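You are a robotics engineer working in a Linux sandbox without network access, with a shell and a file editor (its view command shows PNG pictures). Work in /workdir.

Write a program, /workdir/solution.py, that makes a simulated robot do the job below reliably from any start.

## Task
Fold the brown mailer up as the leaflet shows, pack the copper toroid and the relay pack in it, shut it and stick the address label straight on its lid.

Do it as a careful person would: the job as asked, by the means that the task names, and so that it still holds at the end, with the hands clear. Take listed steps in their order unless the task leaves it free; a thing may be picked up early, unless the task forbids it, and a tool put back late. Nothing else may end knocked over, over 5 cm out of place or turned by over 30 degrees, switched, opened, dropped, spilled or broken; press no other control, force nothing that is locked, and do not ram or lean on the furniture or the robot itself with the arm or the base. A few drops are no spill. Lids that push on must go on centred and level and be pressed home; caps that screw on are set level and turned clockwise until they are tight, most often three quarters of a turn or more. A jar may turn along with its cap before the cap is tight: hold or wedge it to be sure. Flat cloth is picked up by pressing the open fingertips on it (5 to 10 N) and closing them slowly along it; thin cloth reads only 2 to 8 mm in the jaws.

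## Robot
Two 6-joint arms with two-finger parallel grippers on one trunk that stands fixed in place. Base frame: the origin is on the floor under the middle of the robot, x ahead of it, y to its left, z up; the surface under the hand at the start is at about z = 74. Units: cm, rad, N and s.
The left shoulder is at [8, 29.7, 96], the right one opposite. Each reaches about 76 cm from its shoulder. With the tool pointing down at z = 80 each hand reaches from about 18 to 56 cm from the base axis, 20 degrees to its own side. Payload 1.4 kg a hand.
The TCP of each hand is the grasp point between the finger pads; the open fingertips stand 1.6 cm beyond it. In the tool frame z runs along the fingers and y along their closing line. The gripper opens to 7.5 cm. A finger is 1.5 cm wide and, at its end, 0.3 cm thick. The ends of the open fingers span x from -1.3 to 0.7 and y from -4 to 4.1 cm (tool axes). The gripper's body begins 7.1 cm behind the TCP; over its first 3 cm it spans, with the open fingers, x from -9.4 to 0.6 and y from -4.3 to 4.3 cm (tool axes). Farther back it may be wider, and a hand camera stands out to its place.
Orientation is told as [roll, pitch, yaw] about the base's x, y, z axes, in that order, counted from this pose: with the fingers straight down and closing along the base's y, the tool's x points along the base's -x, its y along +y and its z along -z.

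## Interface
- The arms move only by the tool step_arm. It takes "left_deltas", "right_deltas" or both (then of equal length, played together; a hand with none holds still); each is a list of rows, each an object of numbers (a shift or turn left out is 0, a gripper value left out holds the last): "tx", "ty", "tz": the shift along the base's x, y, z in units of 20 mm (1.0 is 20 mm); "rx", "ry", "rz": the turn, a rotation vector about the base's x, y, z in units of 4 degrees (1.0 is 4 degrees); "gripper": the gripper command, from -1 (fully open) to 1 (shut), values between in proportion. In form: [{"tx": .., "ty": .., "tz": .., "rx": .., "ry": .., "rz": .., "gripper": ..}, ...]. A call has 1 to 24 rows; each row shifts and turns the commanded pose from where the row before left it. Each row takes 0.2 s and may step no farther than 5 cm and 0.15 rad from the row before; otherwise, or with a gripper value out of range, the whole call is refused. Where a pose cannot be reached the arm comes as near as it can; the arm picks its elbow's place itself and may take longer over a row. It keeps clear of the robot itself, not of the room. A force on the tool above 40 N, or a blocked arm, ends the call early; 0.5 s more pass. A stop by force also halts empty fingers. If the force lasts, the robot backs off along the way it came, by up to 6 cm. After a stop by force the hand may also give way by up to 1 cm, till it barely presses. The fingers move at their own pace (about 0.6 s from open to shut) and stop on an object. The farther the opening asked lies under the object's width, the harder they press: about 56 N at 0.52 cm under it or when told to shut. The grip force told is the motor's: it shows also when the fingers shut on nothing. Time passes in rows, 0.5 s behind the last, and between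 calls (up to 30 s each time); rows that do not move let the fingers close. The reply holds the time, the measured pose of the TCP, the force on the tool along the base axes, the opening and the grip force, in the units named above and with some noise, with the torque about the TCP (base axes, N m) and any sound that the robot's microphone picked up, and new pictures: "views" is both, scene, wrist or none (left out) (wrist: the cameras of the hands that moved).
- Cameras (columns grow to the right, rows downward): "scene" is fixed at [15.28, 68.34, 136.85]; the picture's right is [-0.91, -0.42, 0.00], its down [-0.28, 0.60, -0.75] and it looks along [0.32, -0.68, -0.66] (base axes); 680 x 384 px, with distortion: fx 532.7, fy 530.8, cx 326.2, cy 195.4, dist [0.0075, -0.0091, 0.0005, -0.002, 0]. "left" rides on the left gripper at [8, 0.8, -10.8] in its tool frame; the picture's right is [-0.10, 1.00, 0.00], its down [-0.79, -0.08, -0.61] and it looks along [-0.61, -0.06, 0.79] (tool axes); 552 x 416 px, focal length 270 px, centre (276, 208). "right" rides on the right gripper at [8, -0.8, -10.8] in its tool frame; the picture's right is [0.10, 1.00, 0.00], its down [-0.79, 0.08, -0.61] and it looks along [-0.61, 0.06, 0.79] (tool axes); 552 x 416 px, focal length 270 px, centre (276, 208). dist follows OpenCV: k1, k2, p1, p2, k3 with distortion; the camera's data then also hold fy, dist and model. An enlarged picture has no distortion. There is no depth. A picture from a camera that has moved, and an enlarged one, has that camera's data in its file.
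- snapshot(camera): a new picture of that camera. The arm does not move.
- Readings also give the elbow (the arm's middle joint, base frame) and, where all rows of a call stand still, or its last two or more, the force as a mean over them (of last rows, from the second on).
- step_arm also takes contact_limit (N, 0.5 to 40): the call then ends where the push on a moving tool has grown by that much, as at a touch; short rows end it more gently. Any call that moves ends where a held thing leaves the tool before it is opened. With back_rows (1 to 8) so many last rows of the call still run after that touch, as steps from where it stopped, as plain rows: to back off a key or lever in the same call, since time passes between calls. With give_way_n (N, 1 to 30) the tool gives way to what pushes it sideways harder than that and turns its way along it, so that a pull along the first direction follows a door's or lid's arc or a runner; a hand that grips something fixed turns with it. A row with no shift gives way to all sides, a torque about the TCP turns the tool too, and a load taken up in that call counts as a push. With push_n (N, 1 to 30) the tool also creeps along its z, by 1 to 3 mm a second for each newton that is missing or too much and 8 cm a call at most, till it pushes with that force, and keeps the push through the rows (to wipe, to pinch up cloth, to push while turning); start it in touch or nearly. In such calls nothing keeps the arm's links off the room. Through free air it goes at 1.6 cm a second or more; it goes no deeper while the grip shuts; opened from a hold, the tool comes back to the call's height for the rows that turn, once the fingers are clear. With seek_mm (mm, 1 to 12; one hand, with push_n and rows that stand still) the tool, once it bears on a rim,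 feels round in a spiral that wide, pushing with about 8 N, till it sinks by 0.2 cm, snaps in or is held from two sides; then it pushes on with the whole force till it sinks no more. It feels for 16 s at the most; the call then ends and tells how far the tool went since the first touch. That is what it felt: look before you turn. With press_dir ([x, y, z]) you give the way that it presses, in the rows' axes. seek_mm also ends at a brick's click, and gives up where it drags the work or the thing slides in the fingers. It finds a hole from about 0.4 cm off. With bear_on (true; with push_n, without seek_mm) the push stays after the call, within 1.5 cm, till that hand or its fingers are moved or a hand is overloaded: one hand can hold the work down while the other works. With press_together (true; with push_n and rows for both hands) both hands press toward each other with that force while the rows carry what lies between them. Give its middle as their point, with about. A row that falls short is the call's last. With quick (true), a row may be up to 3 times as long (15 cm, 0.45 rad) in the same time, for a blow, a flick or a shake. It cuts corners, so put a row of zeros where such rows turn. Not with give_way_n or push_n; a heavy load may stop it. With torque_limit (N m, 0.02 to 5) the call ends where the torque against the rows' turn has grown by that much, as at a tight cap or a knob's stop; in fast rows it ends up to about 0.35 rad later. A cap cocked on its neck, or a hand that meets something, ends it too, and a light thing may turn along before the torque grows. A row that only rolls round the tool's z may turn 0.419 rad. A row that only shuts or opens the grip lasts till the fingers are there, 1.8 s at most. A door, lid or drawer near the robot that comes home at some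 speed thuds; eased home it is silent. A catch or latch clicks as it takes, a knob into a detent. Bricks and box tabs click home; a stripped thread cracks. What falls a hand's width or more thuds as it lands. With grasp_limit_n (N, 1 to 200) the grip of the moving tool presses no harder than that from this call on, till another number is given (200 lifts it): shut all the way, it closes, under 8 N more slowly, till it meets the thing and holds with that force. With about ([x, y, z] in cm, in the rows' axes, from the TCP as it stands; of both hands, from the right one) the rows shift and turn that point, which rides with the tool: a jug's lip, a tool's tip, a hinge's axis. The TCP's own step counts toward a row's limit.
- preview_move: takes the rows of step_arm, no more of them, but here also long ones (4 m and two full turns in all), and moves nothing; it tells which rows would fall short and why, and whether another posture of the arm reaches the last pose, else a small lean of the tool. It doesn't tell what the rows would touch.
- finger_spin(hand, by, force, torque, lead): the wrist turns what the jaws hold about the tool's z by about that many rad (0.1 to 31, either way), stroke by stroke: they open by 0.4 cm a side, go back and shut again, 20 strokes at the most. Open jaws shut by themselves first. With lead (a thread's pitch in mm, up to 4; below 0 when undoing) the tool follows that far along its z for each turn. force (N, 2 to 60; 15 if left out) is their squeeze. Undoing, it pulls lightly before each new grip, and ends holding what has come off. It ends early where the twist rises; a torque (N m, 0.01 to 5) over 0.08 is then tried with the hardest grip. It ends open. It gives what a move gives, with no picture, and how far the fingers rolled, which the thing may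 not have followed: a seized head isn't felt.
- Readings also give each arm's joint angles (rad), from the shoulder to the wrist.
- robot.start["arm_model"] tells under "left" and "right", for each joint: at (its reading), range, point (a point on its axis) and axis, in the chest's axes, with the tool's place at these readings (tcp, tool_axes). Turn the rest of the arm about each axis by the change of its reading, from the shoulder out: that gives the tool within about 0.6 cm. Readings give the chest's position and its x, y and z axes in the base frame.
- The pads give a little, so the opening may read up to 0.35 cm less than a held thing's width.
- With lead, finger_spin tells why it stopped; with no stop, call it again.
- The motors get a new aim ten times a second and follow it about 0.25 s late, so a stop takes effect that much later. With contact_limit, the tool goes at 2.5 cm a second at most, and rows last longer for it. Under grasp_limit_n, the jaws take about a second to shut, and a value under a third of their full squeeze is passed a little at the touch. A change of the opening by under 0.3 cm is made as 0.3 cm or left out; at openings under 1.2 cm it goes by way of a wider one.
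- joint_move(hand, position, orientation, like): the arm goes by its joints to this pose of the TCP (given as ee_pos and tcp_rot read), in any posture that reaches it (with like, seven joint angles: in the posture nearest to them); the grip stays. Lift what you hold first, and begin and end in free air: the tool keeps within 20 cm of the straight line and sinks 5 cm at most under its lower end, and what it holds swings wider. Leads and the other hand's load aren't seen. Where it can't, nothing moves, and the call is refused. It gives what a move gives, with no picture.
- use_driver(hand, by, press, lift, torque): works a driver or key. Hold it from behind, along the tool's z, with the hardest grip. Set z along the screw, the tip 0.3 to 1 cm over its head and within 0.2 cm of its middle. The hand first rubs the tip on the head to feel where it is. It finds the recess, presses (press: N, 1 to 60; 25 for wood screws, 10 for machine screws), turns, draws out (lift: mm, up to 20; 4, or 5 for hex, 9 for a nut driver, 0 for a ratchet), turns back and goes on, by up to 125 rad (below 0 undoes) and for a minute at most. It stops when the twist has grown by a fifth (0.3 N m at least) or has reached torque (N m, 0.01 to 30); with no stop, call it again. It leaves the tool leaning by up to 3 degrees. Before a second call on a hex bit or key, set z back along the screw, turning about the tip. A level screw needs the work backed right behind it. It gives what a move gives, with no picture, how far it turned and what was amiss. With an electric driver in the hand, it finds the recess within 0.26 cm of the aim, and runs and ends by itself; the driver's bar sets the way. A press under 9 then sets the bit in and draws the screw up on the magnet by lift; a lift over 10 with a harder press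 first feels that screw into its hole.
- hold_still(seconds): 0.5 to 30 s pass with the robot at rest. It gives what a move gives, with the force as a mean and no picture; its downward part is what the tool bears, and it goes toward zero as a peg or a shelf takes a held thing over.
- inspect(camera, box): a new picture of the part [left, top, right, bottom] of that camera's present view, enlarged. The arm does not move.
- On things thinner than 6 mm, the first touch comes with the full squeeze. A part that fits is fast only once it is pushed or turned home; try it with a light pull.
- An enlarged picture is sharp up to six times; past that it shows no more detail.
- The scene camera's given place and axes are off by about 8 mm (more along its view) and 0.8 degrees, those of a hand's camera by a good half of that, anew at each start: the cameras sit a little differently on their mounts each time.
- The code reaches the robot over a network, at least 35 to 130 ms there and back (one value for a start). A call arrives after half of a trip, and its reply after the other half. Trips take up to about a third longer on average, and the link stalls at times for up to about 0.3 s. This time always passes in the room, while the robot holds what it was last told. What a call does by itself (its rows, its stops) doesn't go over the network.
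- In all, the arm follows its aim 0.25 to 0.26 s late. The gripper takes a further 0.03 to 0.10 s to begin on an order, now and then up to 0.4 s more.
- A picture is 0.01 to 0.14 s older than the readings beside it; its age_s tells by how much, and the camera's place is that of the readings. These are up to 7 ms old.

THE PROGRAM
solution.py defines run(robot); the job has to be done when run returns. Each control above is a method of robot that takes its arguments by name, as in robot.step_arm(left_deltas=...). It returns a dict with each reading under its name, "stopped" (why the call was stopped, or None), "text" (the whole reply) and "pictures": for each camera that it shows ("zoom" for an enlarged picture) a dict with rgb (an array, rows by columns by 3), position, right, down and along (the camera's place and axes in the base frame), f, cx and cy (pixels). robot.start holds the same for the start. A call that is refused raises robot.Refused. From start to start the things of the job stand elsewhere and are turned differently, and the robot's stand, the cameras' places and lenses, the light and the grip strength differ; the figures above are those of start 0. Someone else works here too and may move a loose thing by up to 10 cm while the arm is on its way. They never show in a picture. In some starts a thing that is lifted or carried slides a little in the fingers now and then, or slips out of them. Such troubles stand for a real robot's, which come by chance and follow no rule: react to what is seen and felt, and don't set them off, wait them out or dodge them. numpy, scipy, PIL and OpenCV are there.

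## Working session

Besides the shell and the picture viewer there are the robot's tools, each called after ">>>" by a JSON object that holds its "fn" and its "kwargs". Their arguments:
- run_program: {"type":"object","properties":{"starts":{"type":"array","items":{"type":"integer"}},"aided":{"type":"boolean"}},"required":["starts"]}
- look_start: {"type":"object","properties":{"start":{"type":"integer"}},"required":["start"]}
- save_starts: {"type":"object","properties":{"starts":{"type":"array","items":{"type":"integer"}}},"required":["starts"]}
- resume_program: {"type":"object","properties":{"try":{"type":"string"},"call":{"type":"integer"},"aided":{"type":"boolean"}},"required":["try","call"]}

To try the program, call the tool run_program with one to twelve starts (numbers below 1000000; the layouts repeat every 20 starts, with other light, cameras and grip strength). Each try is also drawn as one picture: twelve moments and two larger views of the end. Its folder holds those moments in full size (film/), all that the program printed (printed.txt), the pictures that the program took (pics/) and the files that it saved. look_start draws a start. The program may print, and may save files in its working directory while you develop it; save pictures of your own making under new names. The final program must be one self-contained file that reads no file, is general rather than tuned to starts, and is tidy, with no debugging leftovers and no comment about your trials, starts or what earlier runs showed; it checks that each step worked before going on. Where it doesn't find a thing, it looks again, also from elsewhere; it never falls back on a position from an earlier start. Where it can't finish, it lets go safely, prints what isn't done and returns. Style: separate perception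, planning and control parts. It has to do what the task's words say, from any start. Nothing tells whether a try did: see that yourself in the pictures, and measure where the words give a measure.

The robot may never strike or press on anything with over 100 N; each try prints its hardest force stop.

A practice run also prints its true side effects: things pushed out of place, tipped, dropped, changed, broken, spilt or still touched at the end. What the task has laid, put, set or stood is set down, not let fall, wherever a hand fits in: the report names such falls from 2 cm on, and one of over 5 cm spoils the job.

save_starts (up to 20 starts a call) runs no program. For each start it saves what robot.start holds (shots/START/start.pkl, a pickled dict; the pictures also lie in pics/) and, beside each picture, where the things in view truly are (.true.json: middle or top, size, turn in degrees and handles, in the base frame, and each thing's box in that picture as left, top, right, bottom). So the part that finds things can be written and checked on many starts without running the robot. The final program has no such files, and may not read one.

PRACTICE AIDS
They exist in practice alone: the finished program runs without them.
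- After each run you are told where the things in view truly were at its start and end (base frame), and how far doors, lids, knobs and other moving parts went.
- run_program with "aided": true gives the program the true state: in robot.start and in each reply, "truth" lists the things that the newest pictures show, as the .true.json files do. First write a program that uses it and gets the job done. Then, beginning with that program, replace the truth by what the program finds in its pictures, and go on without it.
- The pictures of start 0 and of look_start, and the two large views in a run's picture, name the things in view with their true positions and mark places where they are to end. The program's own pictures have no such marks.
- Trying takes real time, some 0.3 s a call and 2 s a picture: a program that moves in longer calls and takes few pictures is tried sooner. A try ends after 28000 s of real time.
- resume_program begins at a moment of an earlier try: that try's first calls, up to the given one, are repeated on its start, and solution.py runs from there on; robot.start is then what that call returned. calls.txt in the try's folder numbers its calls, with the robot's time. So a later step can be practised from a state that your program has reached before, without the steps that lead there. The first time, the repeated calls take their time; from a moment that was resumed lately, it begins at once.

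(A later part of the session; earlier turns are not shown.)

View /workdir/v/m0.jpg

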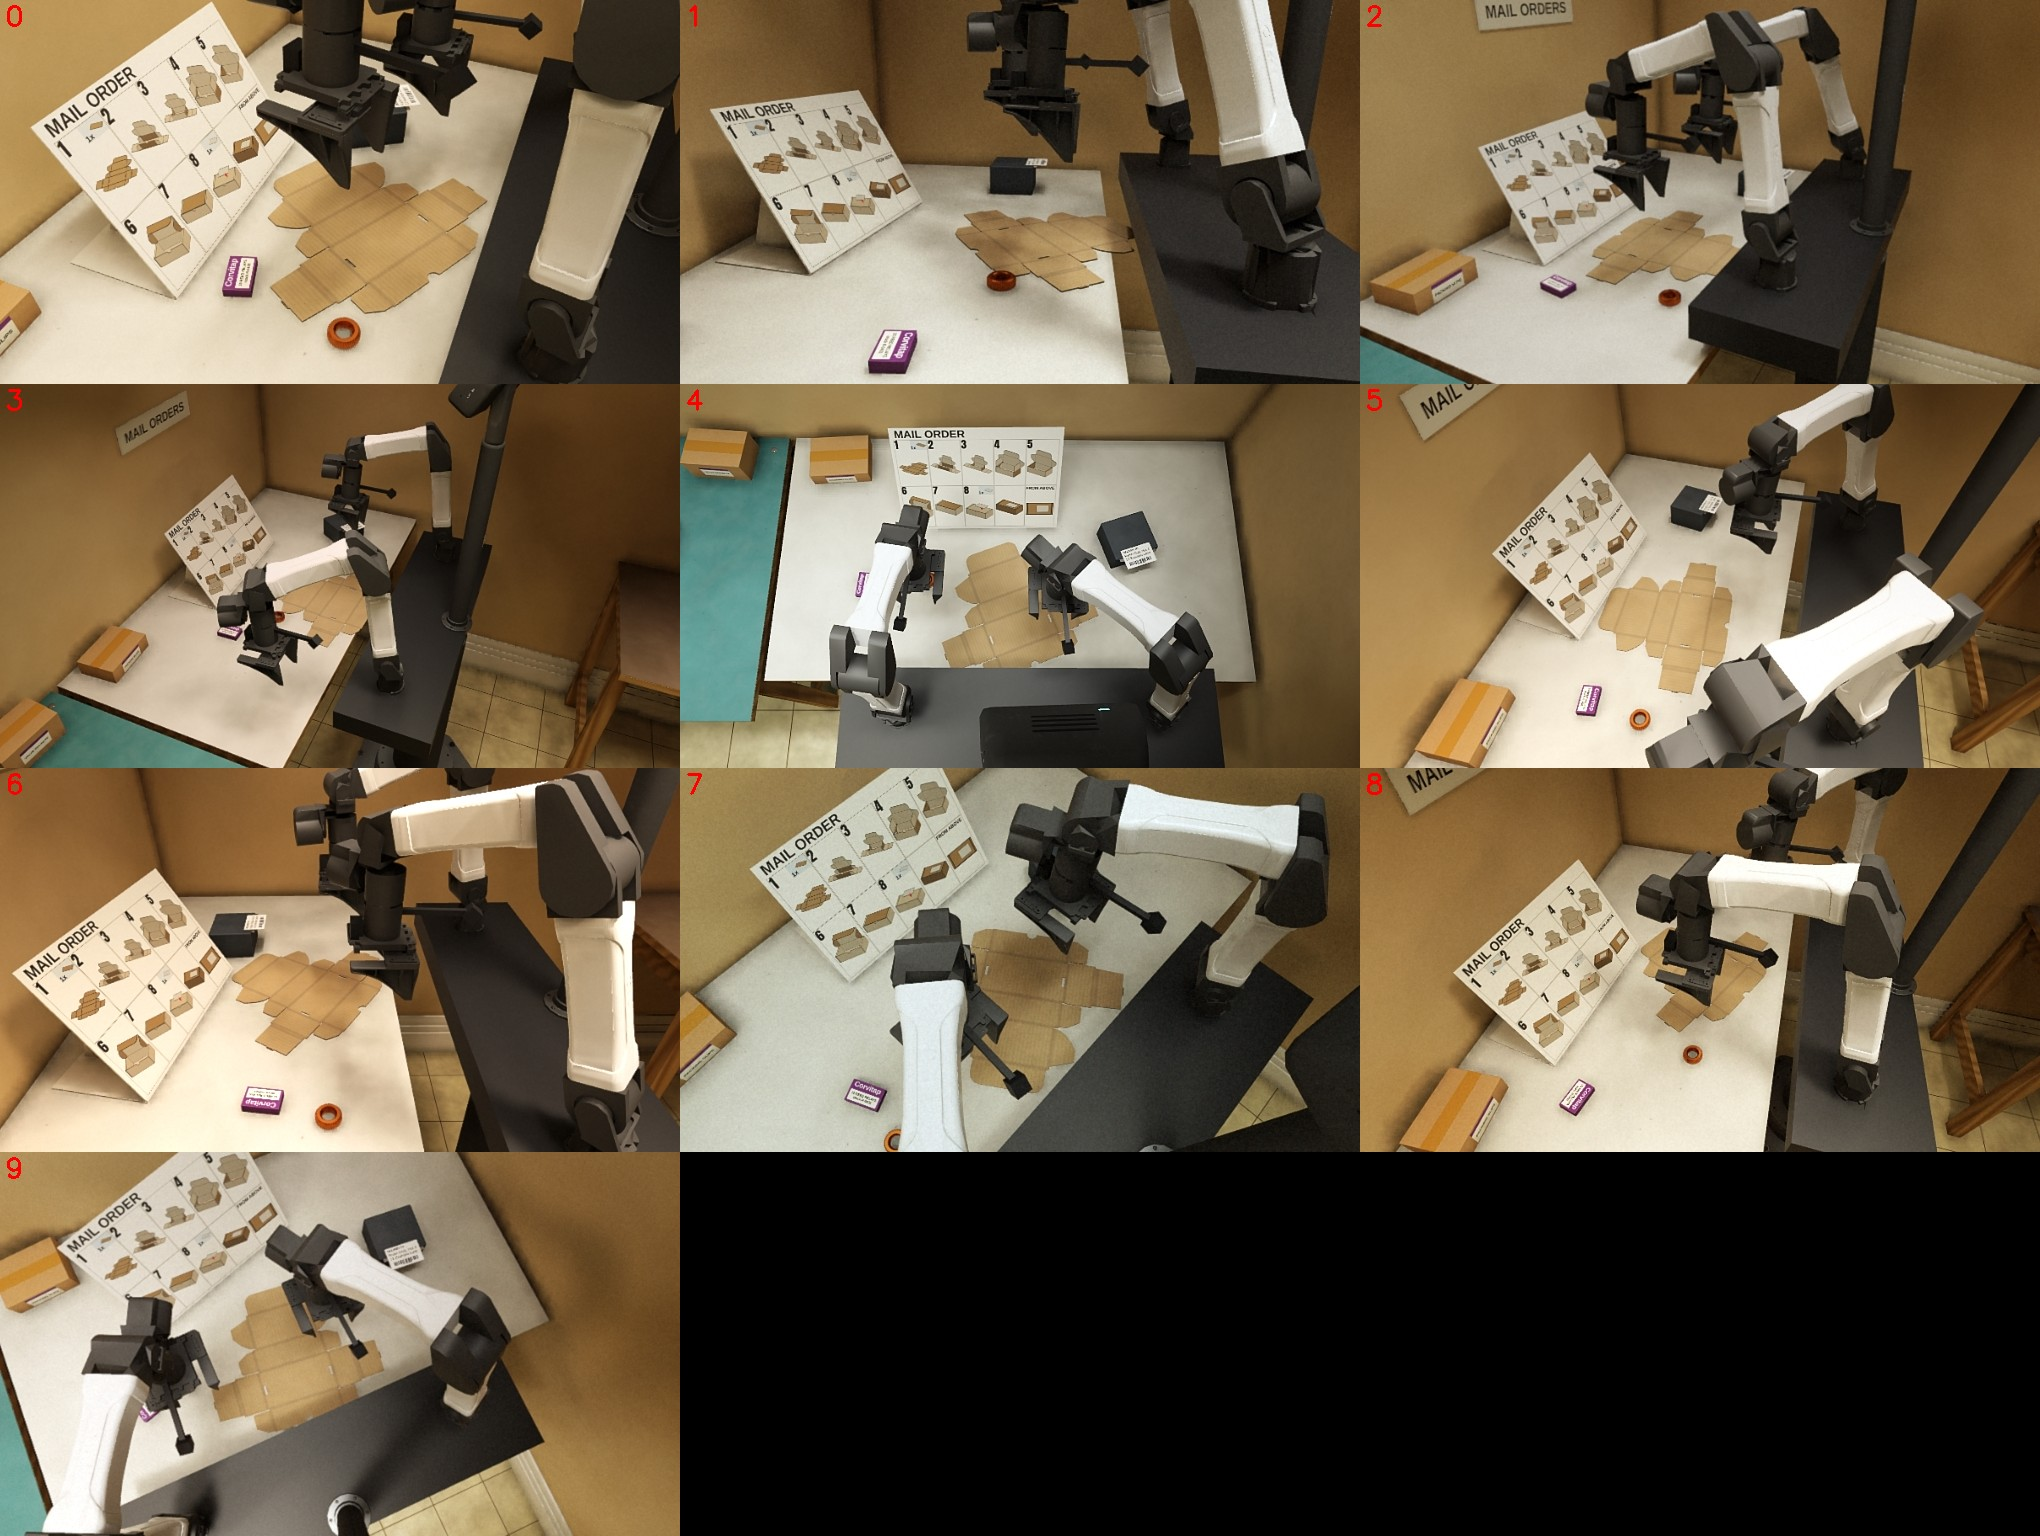

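View /workdir/v/m1.jpg

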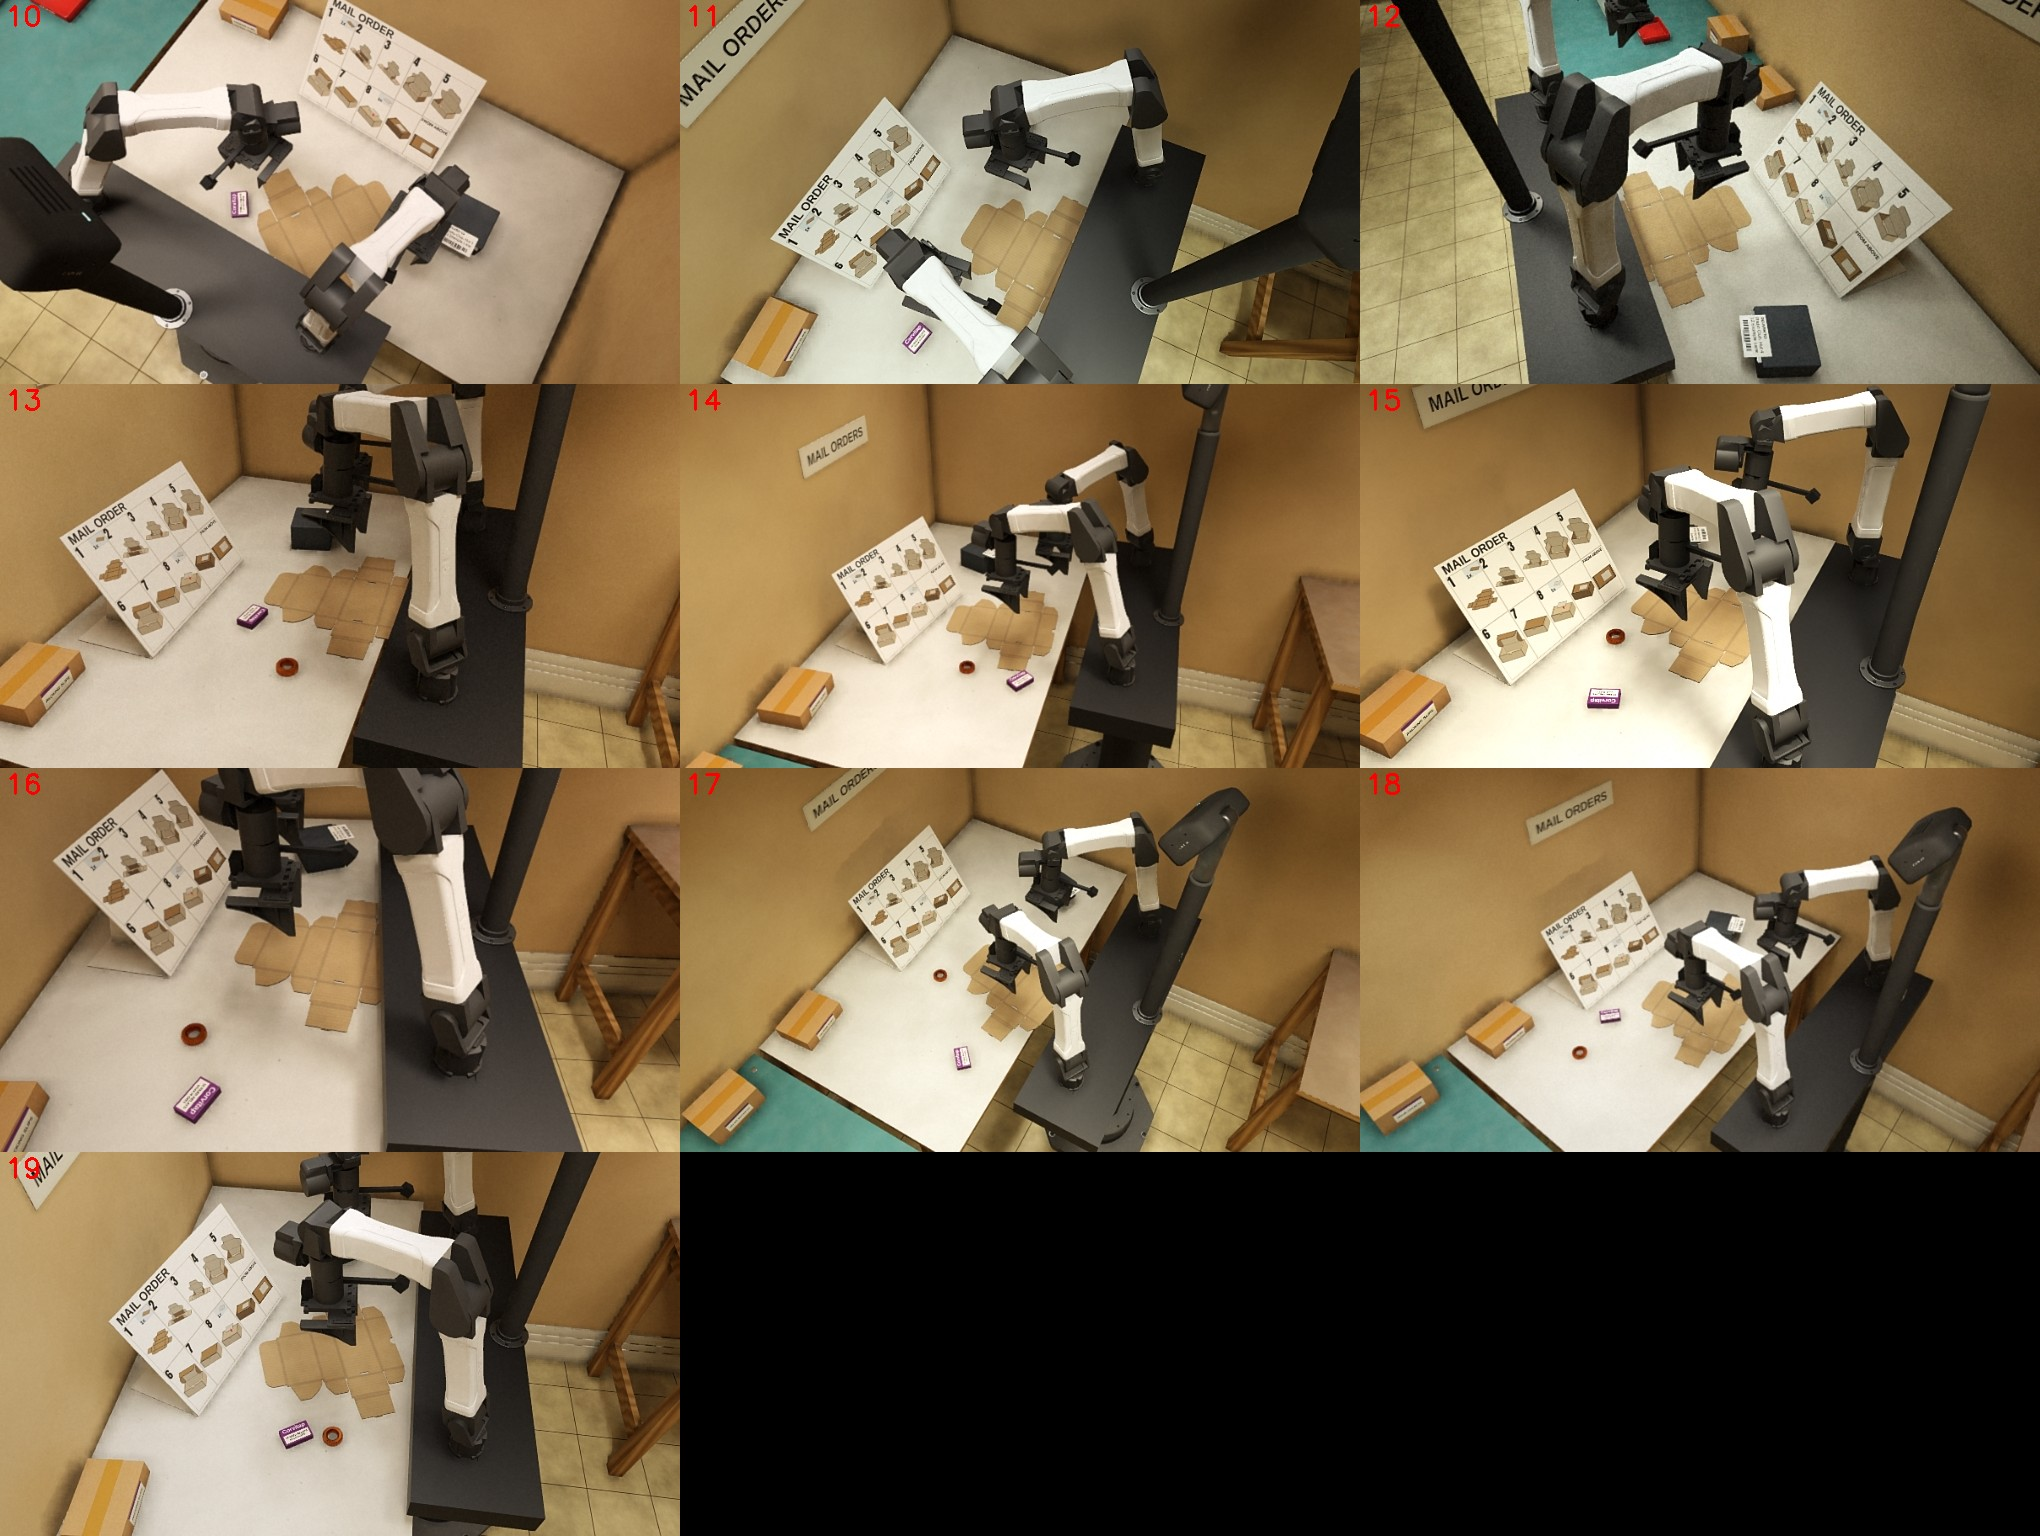

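```bash
cd /workdir; python3 -c "
import json,pickle
for i in range(20):
    T={}
    for c in ['scene','right','left']:
        d=json.load(open(f'shots/{i}/pics/000_{c}.true.json'))
        for t in d['things']: T[t['name']]=t
    s=pickle.load(open(f'shots/{i}/start.pkl','rb'))
    def f(n):
        t=T.get(n)
        return '%5.1f %5.1f %4.0f'%(t['centre'][0],t['centre'][1],t['yaw']) if t else '       -        '
    m=T['brown mailer']
    print('%2d'%i,'M',f('brown mailer'),m['size'],m['foot_top_z'],'T',f('copper toroid'),'R',f('relay pack'),'L',f('address label'),'F',f('label feeder'),'ch',s['chest position'][2])
    if i==0: names=set()
    names|=set(T)
print(names)
"
cat > solution.py <<'E'
import cv2
def run(robot):
    for i,b in enumerate([[205,40,385,148],[205,55,295,105],[270,55,360,105],[205,100,295,150],[270,100,360,150],[320,100,390,150],[320,55,390,105],[250,150,430,290],[405,115,490,195]]):
        r=robot.inspect(camera='scene',box=b)
        print(r['pictures']['zoom']['rgb'].shape, r['time'])
    print(r['text'])
E
```

```text
 0 M  30.8   9.6 -117 [17.6, 9.1, 0.3] [74.0, 74.3] T  30.2  29.4   84 R  48.2  26.7  -68 L  40.0 -22.6  -54 F  44.6 -19.2  -54 ch 96.01
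 1 M  36.0  -9.8  124 [17.6, 9.1, 0.3] [74.0, 74.3] T  37.2   8.5 -155 R  46.8  29.0   97 L  36.9 -48.6  -89 F        -         ch 96.01
 2 M  45.6   7.0   89 [17.6, 9.1, 0.3] [74.0, 74.3] T  28.5  27.8  -85 R  51.6  34.6  172 L  26.8 -36.8  -93 F        -         ch 95.98
 3 M  33.1  -7.2  -93 [17.6, 9.1, 0.3] [74.0, 74.3] T  49.9   7.8   71 R  60.4  19.8 -178 L  42.9 -42.1 -123 F        -         ch 96.0
 4 M  28.0   1.7  -69 [17.6, 9.1, 0.3] [74.0, 74.3] T  41.0  26.6 -108 R  39.5  42.8   -5 L  45.9 -28.7  -71 F        -         ch 95.97
 5 M  42.9   6.6  -85 [17.6, 9.1, 0.3] [74.0, 74.3] T  46.2  35.8  150 R  58.9  34.9  101 L  47.5 -33.1  -98 F        -         ch 95.99
 6 M  40.5 -18.6 -122 [17.6, 9.1, 0.3] [74.0, 74.3] T  39.6  15.6 -147 R  51.1  12.3   -7 L  59.3 -41.1  -88 F        -         ch 96.0
 7 M  36.9 -14.9   33 [17.6, 9.1, 0.3] [74.0, 74.3] T  31.6  25.6  -70 R  42.2  24.0 -156 L  40.9 -35.9 -113 F        -         ch 95.99
 8 M  38.1  -0.1 -115 [17.6, 9.1, 0.3] [74.0, 74.3] T  38.3  25.6   46 R  59.7  42.0   77 L  44.9 -31.8  -81 F        -         ch 96.0
 9 M  26.3  -1.3  -97 [17.6, 9.1, 0.3] [74.0, 74.3] T  36.2  23.3 -121 R  35.5  34.2   17 L  42.4 -36.0  -95 F        -         ch 96.0
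10 M  25.5 -16.6 -122 [17.6, 9.1, 0.3] [74.0, 74.3] T  48.3  11.3  145 R  24.9   3.9   35 L  42.7 -47.8  -89 F        -         ch 95.99
11 M  21.6   0.2  -94 [17.6, 9.1, 0.3] [74.0, 74.3] T  52.8  14.5 -104 R  43.4  32.5 -103 L  43.9 -39.9  -58 F        -         ch 96.01
12 M  23.6  -9.1  -89 [17.6, 9.1, 0.3] [74.0, 74.3] T  41.9  17.2 -102 R  50.2  12.8   21 L  32.5 -43.5 -109 F        -         ch 96.02
13 M  27.1  -6.3  -87 [17.6, 9.1, 0.3] [74.0, 74.3] T  36.2  21.5  -39 R  49.9   8.3   79 L  43.1 -32.5  -77 F  48.6 -31.2  -77 ch 96.0
14 M  38.2   2.4  -85 [17.6, 9.1, 0.3] [74.0, 74.3] T  48.5  26.3   20 R  32.5  27.2 -124 L  57.9 -29.0 -109 F        -         ch 96.01
15 M  34.5 -11.0  -91 [17.6, 9.1, 0.3] [74.0, 74.3] T  55.3   6.2  -60 R  46.5  23.6   26 L  54.0 -36.1  -58 F        -         ch 95.99
16 M  23.1  -3.7  -99 [17.6, 9.1, 0.3] [74.0, 74.3] T  50.1  19.9  -89 R  45.8  32.9   64 L  26.5 -45.5  -69 F        -         ch 96.01
17 M  32.1   3.0  -99 [17.6, 9.1, 0.3] [74.0, 74.3] T  60.8  12.6  -39 R  38.3  34.7  -48 L  38.1 -37.2 -107 F        -         ch 95.99
18 M  43.3   4.7  -78 [17.6, 9.1, 0.3] [74.0, 74.3] T  66.2  42.3 -167 R  69.3  26.1 -130 L  59.8 -31.3  -67 F        -         ch 96.02
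19 M  30.3  -0.6  -69 [17.6, 9.1, 0.3] [74.0, 74.3] T  32.9  25.7 -103 R  41.0  26.3 -147 L  34.3 -40.2  -53 F        -         ch 96.0
{'brown mailer right outer wall', 'brown mailer right lid wing', 'brown mailer right wall top', 'copper toroid', 'brown mailer right back ear', 'brown mailer left front ear', 'brown mailer left lid wing', 'brown mailer left wall top', 'brown mailer lid', 'brown mailer inside', 'brown mailer right inner wall', 'brown mailer right front ear', 'brown mailer', 'relay pack', 'brown mailer front wall', 'brown mailer left inner wall', 'brown mailer left back ear', 'label feeder', 'brown mailer back wall', 'brown mailer left outer wall', 'brown mailer tuck flap', 'address label'}
```

>>> {"fn": "run_program", "kwargs": {"starts": [4]}}

```text
start 4: the program crashed; ended at 0 s after 1 calls; force stops 0; side effects: none; picture: runs/002_start4/film.png
truly, at the start (base frame, cm): brown mailer middle [28.0, 1.7, 74.1], turned -69.0 degrees; copper toroid middle [41.0, 26.6, 74.8], turned -108.0 degrees; brown mailer inside top [28.4, 1.8, 74.3], turned -69.0 degrees; relay pack middle [39.5, 42.8, 74.8], turned -5.0 degrees; address label middle [45.9, -28.7, 81.6], turned -71.0 degrees; brown mailer right front ear middle [25.0, -10.7, 74.1], turned to -0.0 degrees (shut 90.0, open 0.0); brown mailer right outer wall middle [32.2, -9.2, 74.1], turned to -0.0 degrees (shut 90.0, open 0.0); brown mailer front wall middle [21.2, -1.0, 74.1], turned to 0.0 degrees (shut 90.0, open 0.0); brown mailer right wall top middle [33.3, -12.1, 74.1], turned to -0.0 degrees (shut 90.0, open 0.0); brown mailer left inner wall middle [21.5, 18.3, 74.1], turned to -0.0 degrees (shut 90.0, open 0.0); brown mailer left back ear middle [30.9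, 14.0, 74.1], turned to 0.0 degrees (shut 90.0, open 0.0); brown mailer right back ear middle [38.5, -5.5, 74.1], turned to 0.0 degrees (shut 90.0, open 0.0); brown mailer left lid wing middle [38.0, 15.9, 74.1], turned to 0.0 degrees (shut 90.0, open 0.0); brown mailer right inner wall middle [34.4, -15.0, 74.1], turned to -0.0 degrees (shut 90.0, open 0.0); brown mailer left wall top middle [22.6, 15.4, 74.1], turned to -0.0 degrees (shut 90.0, open 0.0); brown mailer back wall middle [34.9, 4.3, 74.1], turned to -0.0 degrees (shut 90.0, open 0.0)
truly, at the end (base frame, cm): brown mailer middle [28.0, 1.7, 74.1], turned -69.0 degrees; copper toroid middle [41.0, 26.6, 74.8], turned -108.0 degrees; brown mailer inside top [28.4, 1.8, 74.3], turned -69.0 degrees; relay pack middle [39.5, 42.8, 74.8], turned -5.0 degrees; address label middle [45.9, -28.7, 81.6], turned -71.0 degrees; brown mailer right front ear middle [25.0, -10.7, 74.1], turned to -0.0 degrees (shut 90.0, open 0.0); brown mailer right outer wall middle [32.2, -9.2, 74.1], turned to -0.0 degrees (shut 90.0, open 0.0); brown mailer front wall middle [21.2, -1.0, 74.1], turned to 0.0 degrees (shut 90.0, open 0.0); brown mailer right wall top middle [33.3, -12.1, 74.1], turned to -0.0 degrees (shut 90.0, open 0.0); brown mailer left inner wall middle [21.5, 18.3, 74.1], turned to -0.0 degrees (shut 90.0, open 0.0); brown mailer left back ear middle [30.9, 14.0, 74.1], turned to 0.0 degrees (shut 90.0, open 0.0); brown mailer right back ear middle [38.5, -5.5, 74.1], turned to 0.0 degrees (shut 90.0, open 0.0); brown mailer left lid wing middle [38.0, 15.9, 74.1], turned to 0.0 degrees (shut 90.0, open 0.0); brown mailer right inner wall middle [34.4, -15.0, 74.1], turned to -0.0 degrees (shut 90.0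, open 0.0); brown mailer left wall top middle [22.6, 15.4, 74.1], turned to -0.0 degrees (shut 90.0, open 0.0); brown mailer back wall middle [34.9, 4.3, 74.1], turned to -0.0 degrees (shut 90.0, open 0.0)
truly, parts that move: brown mailer right front ear turns from 90 (shut) to 0 (open) degrees: -0 at the start, -0 to -0 on the way, -0 at the end; brown mailer right outer wall turns from 90 (shut) to 0 (open) degrees: -0 at the start, -0 to -0 on the way, -0 at the end; brown mailer front wall turns from 90 (shut) to 0 (open) degrees: 0 at the start, 0 to 0 on the way, 0 at the end; brown mailer right wall top turns from 90 (shut) to 0 (open) degrees: -0 at the start, -0 to -0 on the way, -0 at the end; brown mailer left inner wall turns from 90 (shut) to 0 (open) degrees: -0 at the start, -0 to -0 on the way, -0 at the end; brown mailer left back ear turns from 90 (shut) to 0 (open) degrees: 0 at the start, 0 to 0 on the way, 0 at the end; brown mailer right back ear turns from 90 (shut) to 0 (open) degrees: 0 at the start, 0 to 0 on the way, 0 at the end; brown mailer left lid wing turns from 90 (shut) to 0 (open) degrees: 0 at the start, 0 to 0 on the way, 0 at the end
Traceback (most recent call last):
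  File "solution.py", line 5, in run
    print(r['pictures']['zoom']['rgb'].shape, r['time'])
                                              ~^^^^^^^^
KeyError: 'time'
```

```bash
cd /workdir; cat > solution.py <<'E'
import cv2
def run(robot):
    for i,b in enumerate([[205,40,385,148],[205,55,295,105],[270,55,360,105],[205,100,295,150],[270,100,360,150],[320,100,390,150],[320,55,390,105],[250,150,430,290],[405,115,490,195]]):
        r=robot.inspect(camera='scene',box=b)
        print(r['pictures']['zoom']['rgb'].shape, list(r))
    print(r['text'])
E
```

```text
(no output)
```

>>> {"fn": "run_program", "kwargs": {"starts": [4]}}

```text
start 4: the program ran to its end; ended at 1 s after 9 calls; force stops 0; side effects: none; picture: runs/003_start4/film.png
truly, at the start (base frame, cm): brown mailer middle [28.0, 1.7, 74.1], turned -69.0 degrees; copper toroid middle [41.0, 26.6, 74.8], turned -108.0 degrees; brown mailer inside top [28.4, 1.8, 74.3], turned -69.0 degrees; relay pack middle [39.5, 42.8, 74.8], turned -5.0 degrees; address label middle [45.9, -28.7, 81.6], turned -71.0 degrees; brown mailer right front ear middle [25.0, -10.7, 74.1], turned to -0.0 degrees (shut 90.0, open 0.0); brown mailer right outer wall middle [32.2, -9.2, 74.1], turned to -0.0 degrees (shut 90.0, open 0.0); brown mailer front wall middle [21.2, -1.0, 74.1], turned to 0.0 degrees (shut 90.0, open 0.0); brown mailer right wall top middle [33.3, -12.1, 74.1], turned to -0.0 degrees (shut 90.0, open 0.0); brown mailer left inner wall middle [21.5, 18.3, 74.1], turned to -0.0 degrees (shut 90.0, open 0.0); brown mailer left back ear middle [30.9, 14.0, 74.1], turned to 0.0 degrees (shut 90.0, open 0.0); brown mailer right back ear middle [38.5, -5.5, 74.1], turned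 to 0.0 degrees (shut 90.0, open 0.0); brown mailer left lid wing middle [38.0, 15.9, 74.1], turned to 0.0 degrees (shut 90.0, open 0.0); brown mailer right inner wall middle [34.4, -15.0, 74.1], turned to -0.0 degrees (shut 90.0, open 0.0); brown mailer left wall top middle [22.6, 15.4, 74.1], turned to -0.0 degrees (shut 90.0, open 0.0); brown mailer back wall middle [34.9, 4.3, 74.1], turned to -0.0 degrees (shut 90.0, open 0.0)
truly, at the end (base frame, cm): brown mailer middle [28.0, 1.7, 74.1], turned -69.0 degrees; copper toroid middle [41.0, 26.6, 74.8], turned -108.0 degrees; brown mailer inside top [28.4, 1.8, 74.3], turned -69.0 degrees; relay pack middle [39.5, 42.8, 74.8], turned -5.0 degrees; address label middle [45.9, -28.7, 81.6], turned -71.0 degrees; brown mailer right front ear middle [25.0, -10.7, 74.1], turned to -0.0 degrees (shut 90.0, open 0.0); brown mailer right outer wall middle [32.2, -9.2, 74.1], turned to -0.0 degrees (shut 90.0, open 0.0); brown mailer front wall middle [21.2, -1.0, 74.1], turned to 0.0 degrees (shut 90.0, open 0.0); brown mailer right wall top middle [33.3, -12.1, 74.1], turned to -0.0 degrees (shut 90.0, open 0.0); brown mailer left inner wall middle [21.5, 18.3, 74.1], turned to -0.0 degrees (shut 90.0, open 0.0); brown mailer left back ear middle [30.9, 14.0, 74.1], turned to 0.0 degrees (shut 90.0, open 0.0); brown mailer right back ear middle [38.5, -5.5, 74.1], turned to 0.0 degrees (shut 90.0, open 0.0); brown mailer left lid wing middle [38.0, 15.9, 74.1], turned to 0.0 degrees (shut 90.0, open 0.0); brown mailer right inner wall middle [34.4, -15.0, 74.1], turned to -0.0 degrees (shut 90.0, open 0.0); brown mailer left wall top middle [22.6, 15.4, 74.1], turned to -0.0 degrees (shut 90.0, open 0.0); brown mailer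 back wall middle [34.9, 4.3, 74.1], turned to -0.0 degrees (shut 90.0, open 0.0)
truly, parts that move: brown mailer right front ear turns from 90 (shut) to 0 (open) degrees: -0 at the start, -0 to -0 on the way, -0 at the end; brown mailer right outer wall turns from 90 (shut) to 0 (open) degrees: -0 at the start, -0 to -0 on the way, -0 at the end; brown mailer front wall turns from 90 (shut) to 0 (open) degrees: 0 at the start, 0 to 0 on the way, 0 at the end; brown mailer right wall top turns from 90 (shut) to 0 (open) degrees: -0 at the start, -0 to -0 on the way, -0 at the end; brown mailer left inner wall turns from 90 (shut) to 0 (open) degrees: -0 at the start, -0 to -0 on the way, -0 at the end; brown mailer left back ear turns from 90 (shut) to 0 (open) degrees: 0 at the start, 0 to 0 on the way, 0 at the end; brown mailer right back ear turns from 90 (shut) to 0 (open) degrees: 0 at the start, 0 to 0 on the way, 0 at the end; brown mailer left lid wing turns from 90 (shut) to 0 (open) degrees: 0 at the start, 0 to 0 on the way, 0 at the end
(385, 680, 3) ['stopped', 'text', '3.55 times; it has an f, cx and cy of its own', 'pictures']
(385, 680, 3) ['stopped', 'text', '7.57 times; it has an f, cx and cy of its own', 'pictures']
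(385, 680, 3) ['stopped', 'text', '7.56 times; it has an f, cx and cy of its own', 'pictures']
(385, 680, 3) ['stopped', 'text', '7.57 times; it has an f, cx and cy of its own', 'pictures']
(385, 680, 3) ['stopped', 'text', '7.56 times; it has an f, cx and cy of its own', 'pictures']
(385, 680, 3) ['stopped', 'text', '7.66 times; it has an f, cx and cy of its own', 'pictures']
(385, 680, 3) ['stopped', 'text', '7.66 times; it has an f, cx and cy of its own', 'pictures']
(385, 680, 3) ['stopped', 'text', '2.74 times; it has an f, cx and cy of its own', 'pictures']
(385, 680, 3) ['stopped', 'text', '4.79 times; it has an f, cx and cy of its own', 'pictures']
4.79 times; it has an f, cx and cy of its own
```

```bash
cd /workdir; ls -R runs | tail -50; cat runs/003*/printed.txt runs/003*/calls.txt
```

```text
001_zoom.json
001_zoom.png

runs/003_start4:
calls.txt
film
film.png
pics
printed.txt
solution.py

runs/003_start4/film:
00_0s.png
01_0s.png
02_0s.png
03_0s.png
04_0s.png
05_0s.png
06_1s.png
07_1s.png
08_1s.png
09_1s.png
10_1s.png
11_1s.png

runs/003_start4/pics:
000_left.json
000_left.png
000_right.json
000_right.png
000_scene.json
000_scene.png
001_zoom.json
001_zoom.png
002_zoom.json
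002_zoom.png
003_zoom.json
003_zoom.png
004_zoom.json
004_zoom.png
005_zoom.json
005_zoom.png
006_zoom.json
006_zoom.png
007_zoom.json
007_zoom.png
008_zoom.json
008_zoom.png
009_zoom.json
009_zoom.png
(385, 680, 3) ['stopped', 'text', '3.55 times; it has an f, cx and cy of its own', 'pictures']
(385, 680, 3) ['stopped', 'text', '7.57 times; it has an f, cx and cy of its own', 'pictures']
(385, 680, 3) ['stopped', 'text', '7.56 times; it has an f, cx and cy of its own', 'pictures']
(385, 680, 3) ['stopped', 'text', '7.57 times; it has an f, cx and cy of its own', 'pictures']
(385, 680, 3) ['stopped', 'text', '7.56 times; it has an f, cx and cy of its own', 'pictures']
(385, 680, 3) ['stopped', 'text', '7.66 times; it has an f, cx and cy of its own', 'pictures']
(385, 680, 3) ['stopped', 'text', '7.66 times; it has an f, cx and cy of its own', 'pictures']
(385, 680, 3) ['stopped', 'text', '2.74 times; it has an f, cx and cy of its own', 'pictures']
(385, 680, 3) ['stopped', 'text', '4.79 times; it has an f, cx and cy of its own', 'pictures']
4.79 times; it has an f, cx and cy of its own
1 0.1 s inspect
2 0.1 s inspect
3 0.2 s inspect
4 0.3 s inspect
5 0.3 s inspect
6 0.4 s inspect
7 0.5 s inspect
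8 0.6 s inspect
9 0.6 s inspect
```

```bash
cd /workdir; python3 -c "
import cv2,numpy as np
ims=[cv2.imread(f'runs/003_start4/pics/00{i}_zoom.png') for i in [2,3,7,4,5,6]]
cv2.imwrite('v/a.jpg',np.vstack([np.hstack(ims[:3]),np.hstack(ims[3:])]),[1,92])
ims=[cv2.imread(f'runs/003_start4/pics/00{i}_zoom.png') for i in [8,9]]
cv2.imwrite('v/b.jpg',np.hstack(ims),[1,92])
"
```

```text
(no output)
```

View /workdir/v/a.jpg

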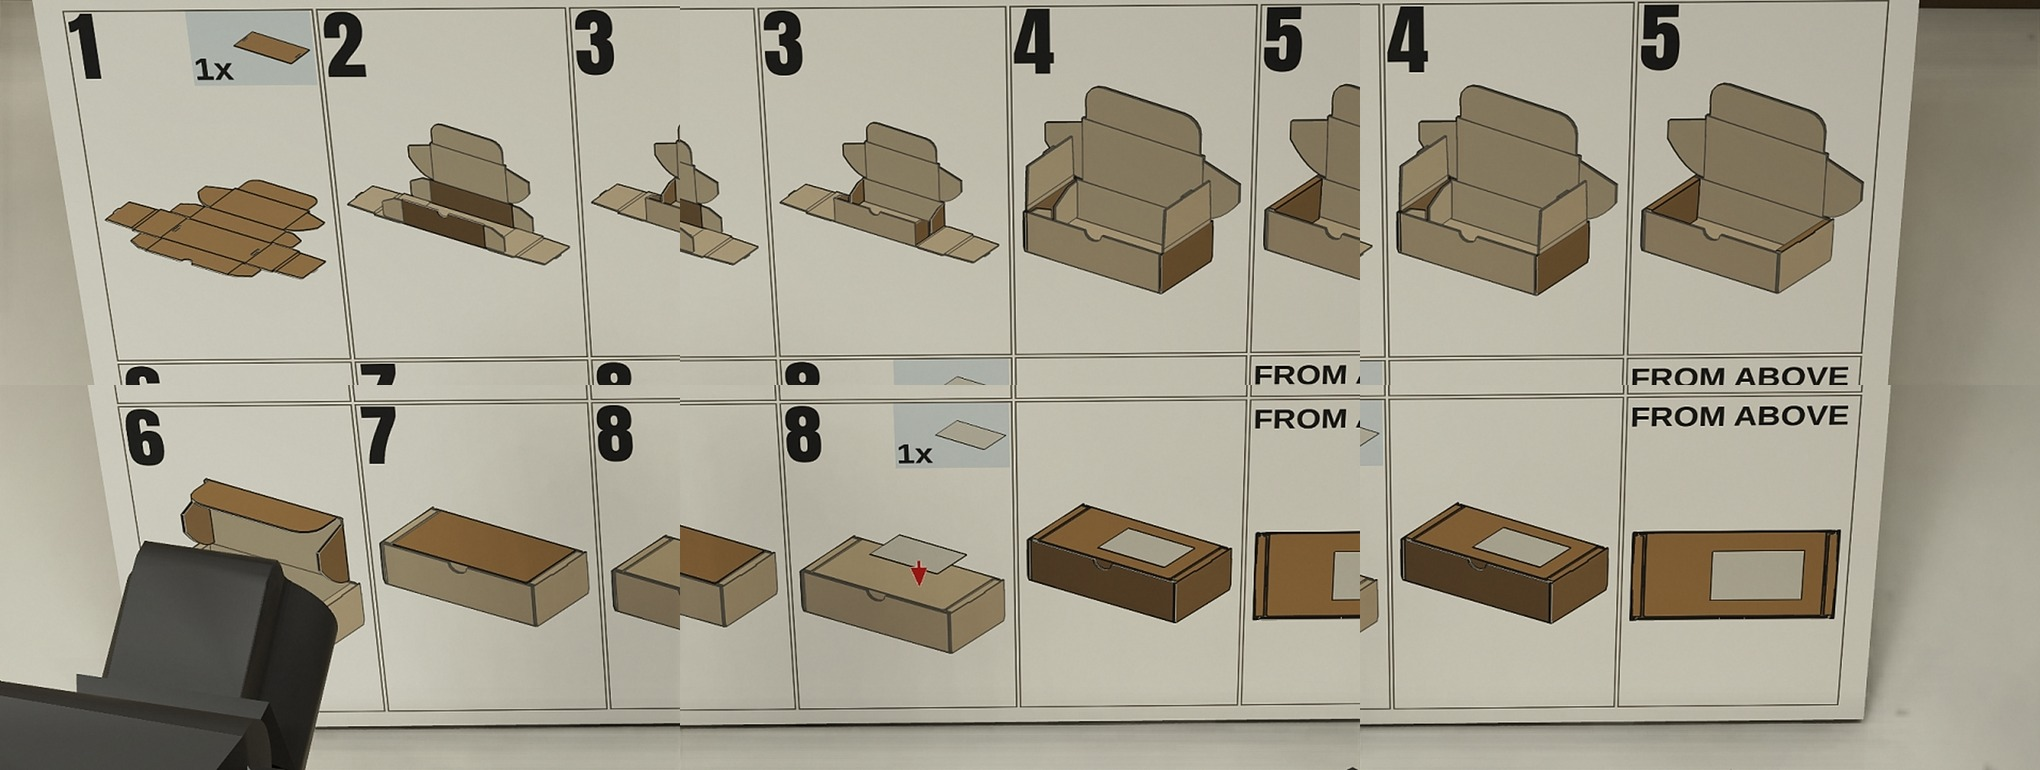

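View /workdir/v/b.jpg

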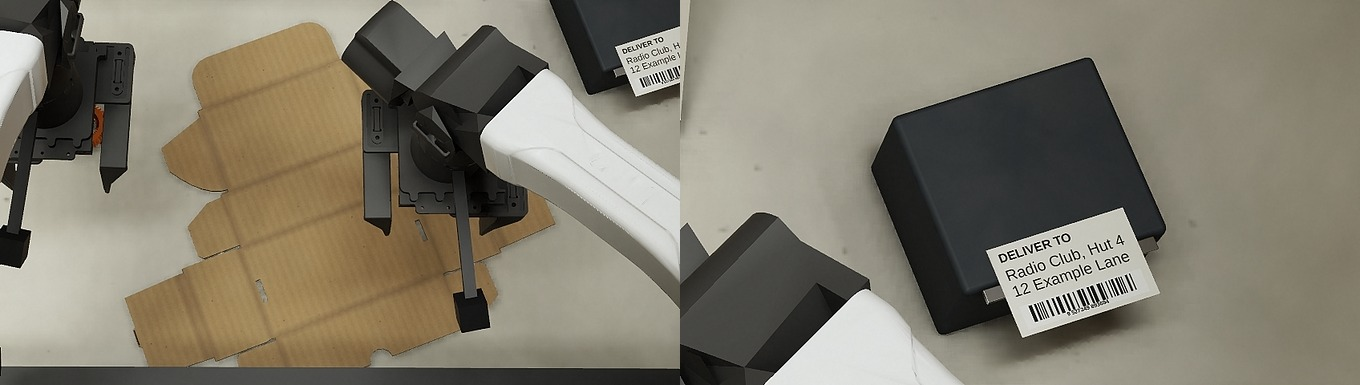

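```bash
cd /workdir; cat > geo0.py <<'E'
import json,numpy as np,collections
D=collections.defaultdict(list)
for i in range(20):
    T={}
    for c in ['scene','right','left']:
        for t in json.load(open(f'shots/{i}/pics/000_{c}.true.json'))['things']: T[t['name']]=t
    m=T['brown mailer']; a=np.radians(m['yaw']); R=np.array([[np.cos(a),-np.sin(a),0],[np.sin(a),np.cos(a),0],[0,0,1]]); c=np.array(m['centre']);c[2]=74
    for n,t in T.items():
        if n.startswith('brown mailer '):
            for k in ['centre','pivot','top']:
                if k in t: D[n,k].append((np.array(t[k])-c)@R)
            if 'handles' in t: D[n,'h'].append((np.array(t['handles'][0])-c)@R)
            if 'axis' in t: D[n,'axis'].append(np.array(t['axis'])@R); D[n,'so'].append(t['shut_open']+[t['now']])
for n in sorted({k[0] for k in D}):
    print(n[13:],' '.join(f"{k[1]}{np.round(np.mean(v,0),2)}" for k,v in D.items() if k[0]==n),len(D[n,'centre']))
E
python3 geo0.py
cat > solution.py <<'E'
import numpy as np, time
def run(robot):
    def show(r):
        print(r['text'][:900]); print('--')
    t=time.time()
    r=robot.step_arm(left_deltas=[dict(ty=1.5)]*5,right_deltas=[dict(ty=-2,tx=0.5)]*5)
    show(r); print(time.time()-t)
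    for b in [[250,150,340,225],[340,150,430,225],[250,215,340,290],[340,215,430,290],[250,150,430,290]]:
        r=robot.inspect(camera='scene',box=b)
    print(time.time()-t)
    r=robot.inspect(camera='left',box=[160,140,400,320])
    r=robot.step_arm(left_deltas=[dict(gripper=1)]*5,views='wrist'); show(r)
    r=robot.inspect(camera='left',box=[220,130,340,220])
    r=robot.step_arm(left_deltas=[dict(rz=-2)]*11); show(r)
    print(robot.preview_move(left_deltas=[dict(tx=30)])['text'])
    print(robot.start.get('truth') is not None)
    print([m for m in dir(robot) if not m.startswith('_')])
E
```

```text
back wall centre[-0.01  7.38  0.1 ] pivot[-0.    4.56  0.1 ] axis[1. 0. 0.] so[90.  0.  0.] 13
front wall centre[ 0.03 -7.32  0.1 ] pivot[ 0.01 -4.54  0.1 ] axis[-1. -0.  0.] so[90.  0.  0.] 14
inside top[-0.   0.4  0.3] 0
left back ear centre[-10.44   7.19   0.1 ] pivot[-8.49  7.41  0.1 ] h[-11.85   6.82   0.1 ] axis[0. 1. 0.] so[90.  0.  0.] 14
left front ear centre[-10.43  -7.2    0.1 ] pivot[-8.48 -7.44  0.1 ] h[-11.84  -6.83   0.1 ] axis[0. 1. 0.] so[90.  0.  0.] 11
left inner wall centre[-17.83   0.     0.1 ] pivot[-15.1  -0.    0.1] h[-1.981e+01 -1.000e-02  1.000e-01] axis[0. 1. 0.] so[90.  0.  0.] 14
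left lid wing centre[-9.69 14.51  0.1 ] pivot[-7.69 14.36  0.1 ] h[-11.61  15.35   0.1 ] axis[0. 1. 0.] so[90.  0.  0.] 9
left outer wall centre[-11.66  -0.02   0.1 ] pivot[-8.83  0.    0.1 ] axis[0. 1. 0.] so[90.  0.  0.] 16
left wall top centre[-14.78  -0.03   0.1 ] pivot[-14.44  -0.     0.1 ] axis[0. 1. 0.] so[90.  0.  0.] 16
lid centre[-0.02 14.57  0.1 ] pivot[-0.02 10.17  0.1 ] axis[1. 0. 0.] so[90.  0.  0.] 10
right back ear centre[10.45  7.23  0.1 ] pivot[8.49 7.45 0.1 ] h[11.84  6.84  0.1 ] axis[ 0. -1.  0.] so[90.  0.  0.] 17
right front ear centre[10.47 -7.17  0.1 ] pivot[ 8.52 -7.4   0.1 ] h[11.88 -6.79  0.1 ] axis[ 0. -1.  0.] so[90.  0.  0.] 14
right inner wall centre[17.84  0.03  0.1 ] pivot[15.11  0.04  0.1 ] h[19.83  0.02  0.1 ] axis[ 0. -1.  0.] so[90.  0.  0.] 17
right lid wing centre[ 9.72 14.53  0.1 ] pivot[ 7.72 14.4   0.1 ] h[11.59 15.41  0.1 ] axis[-0. -1.  0.] so[90.  0.  0.] 12
right outer wall centre[11.66  0.02  0.1 ] pivot[8.84 0.02 0.1 ] axis[ 0. -1.  0.] so[90.  0.  0.] 19
right wall top centre[14.8   0.03  0.1 ] pivot[14.42  0.03  0.1 ] axis[ 0. -1.  0.] so[90.  0.  0.] 19
tuck flap centre[-0.04 21.39  0.1 ] pivot[-0.   18.88  0.1 ] h[-2.000e-02  2.304e+01  1.000e-01] axis[1. 0. 0.] so[90.  0.  0.] 3
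```

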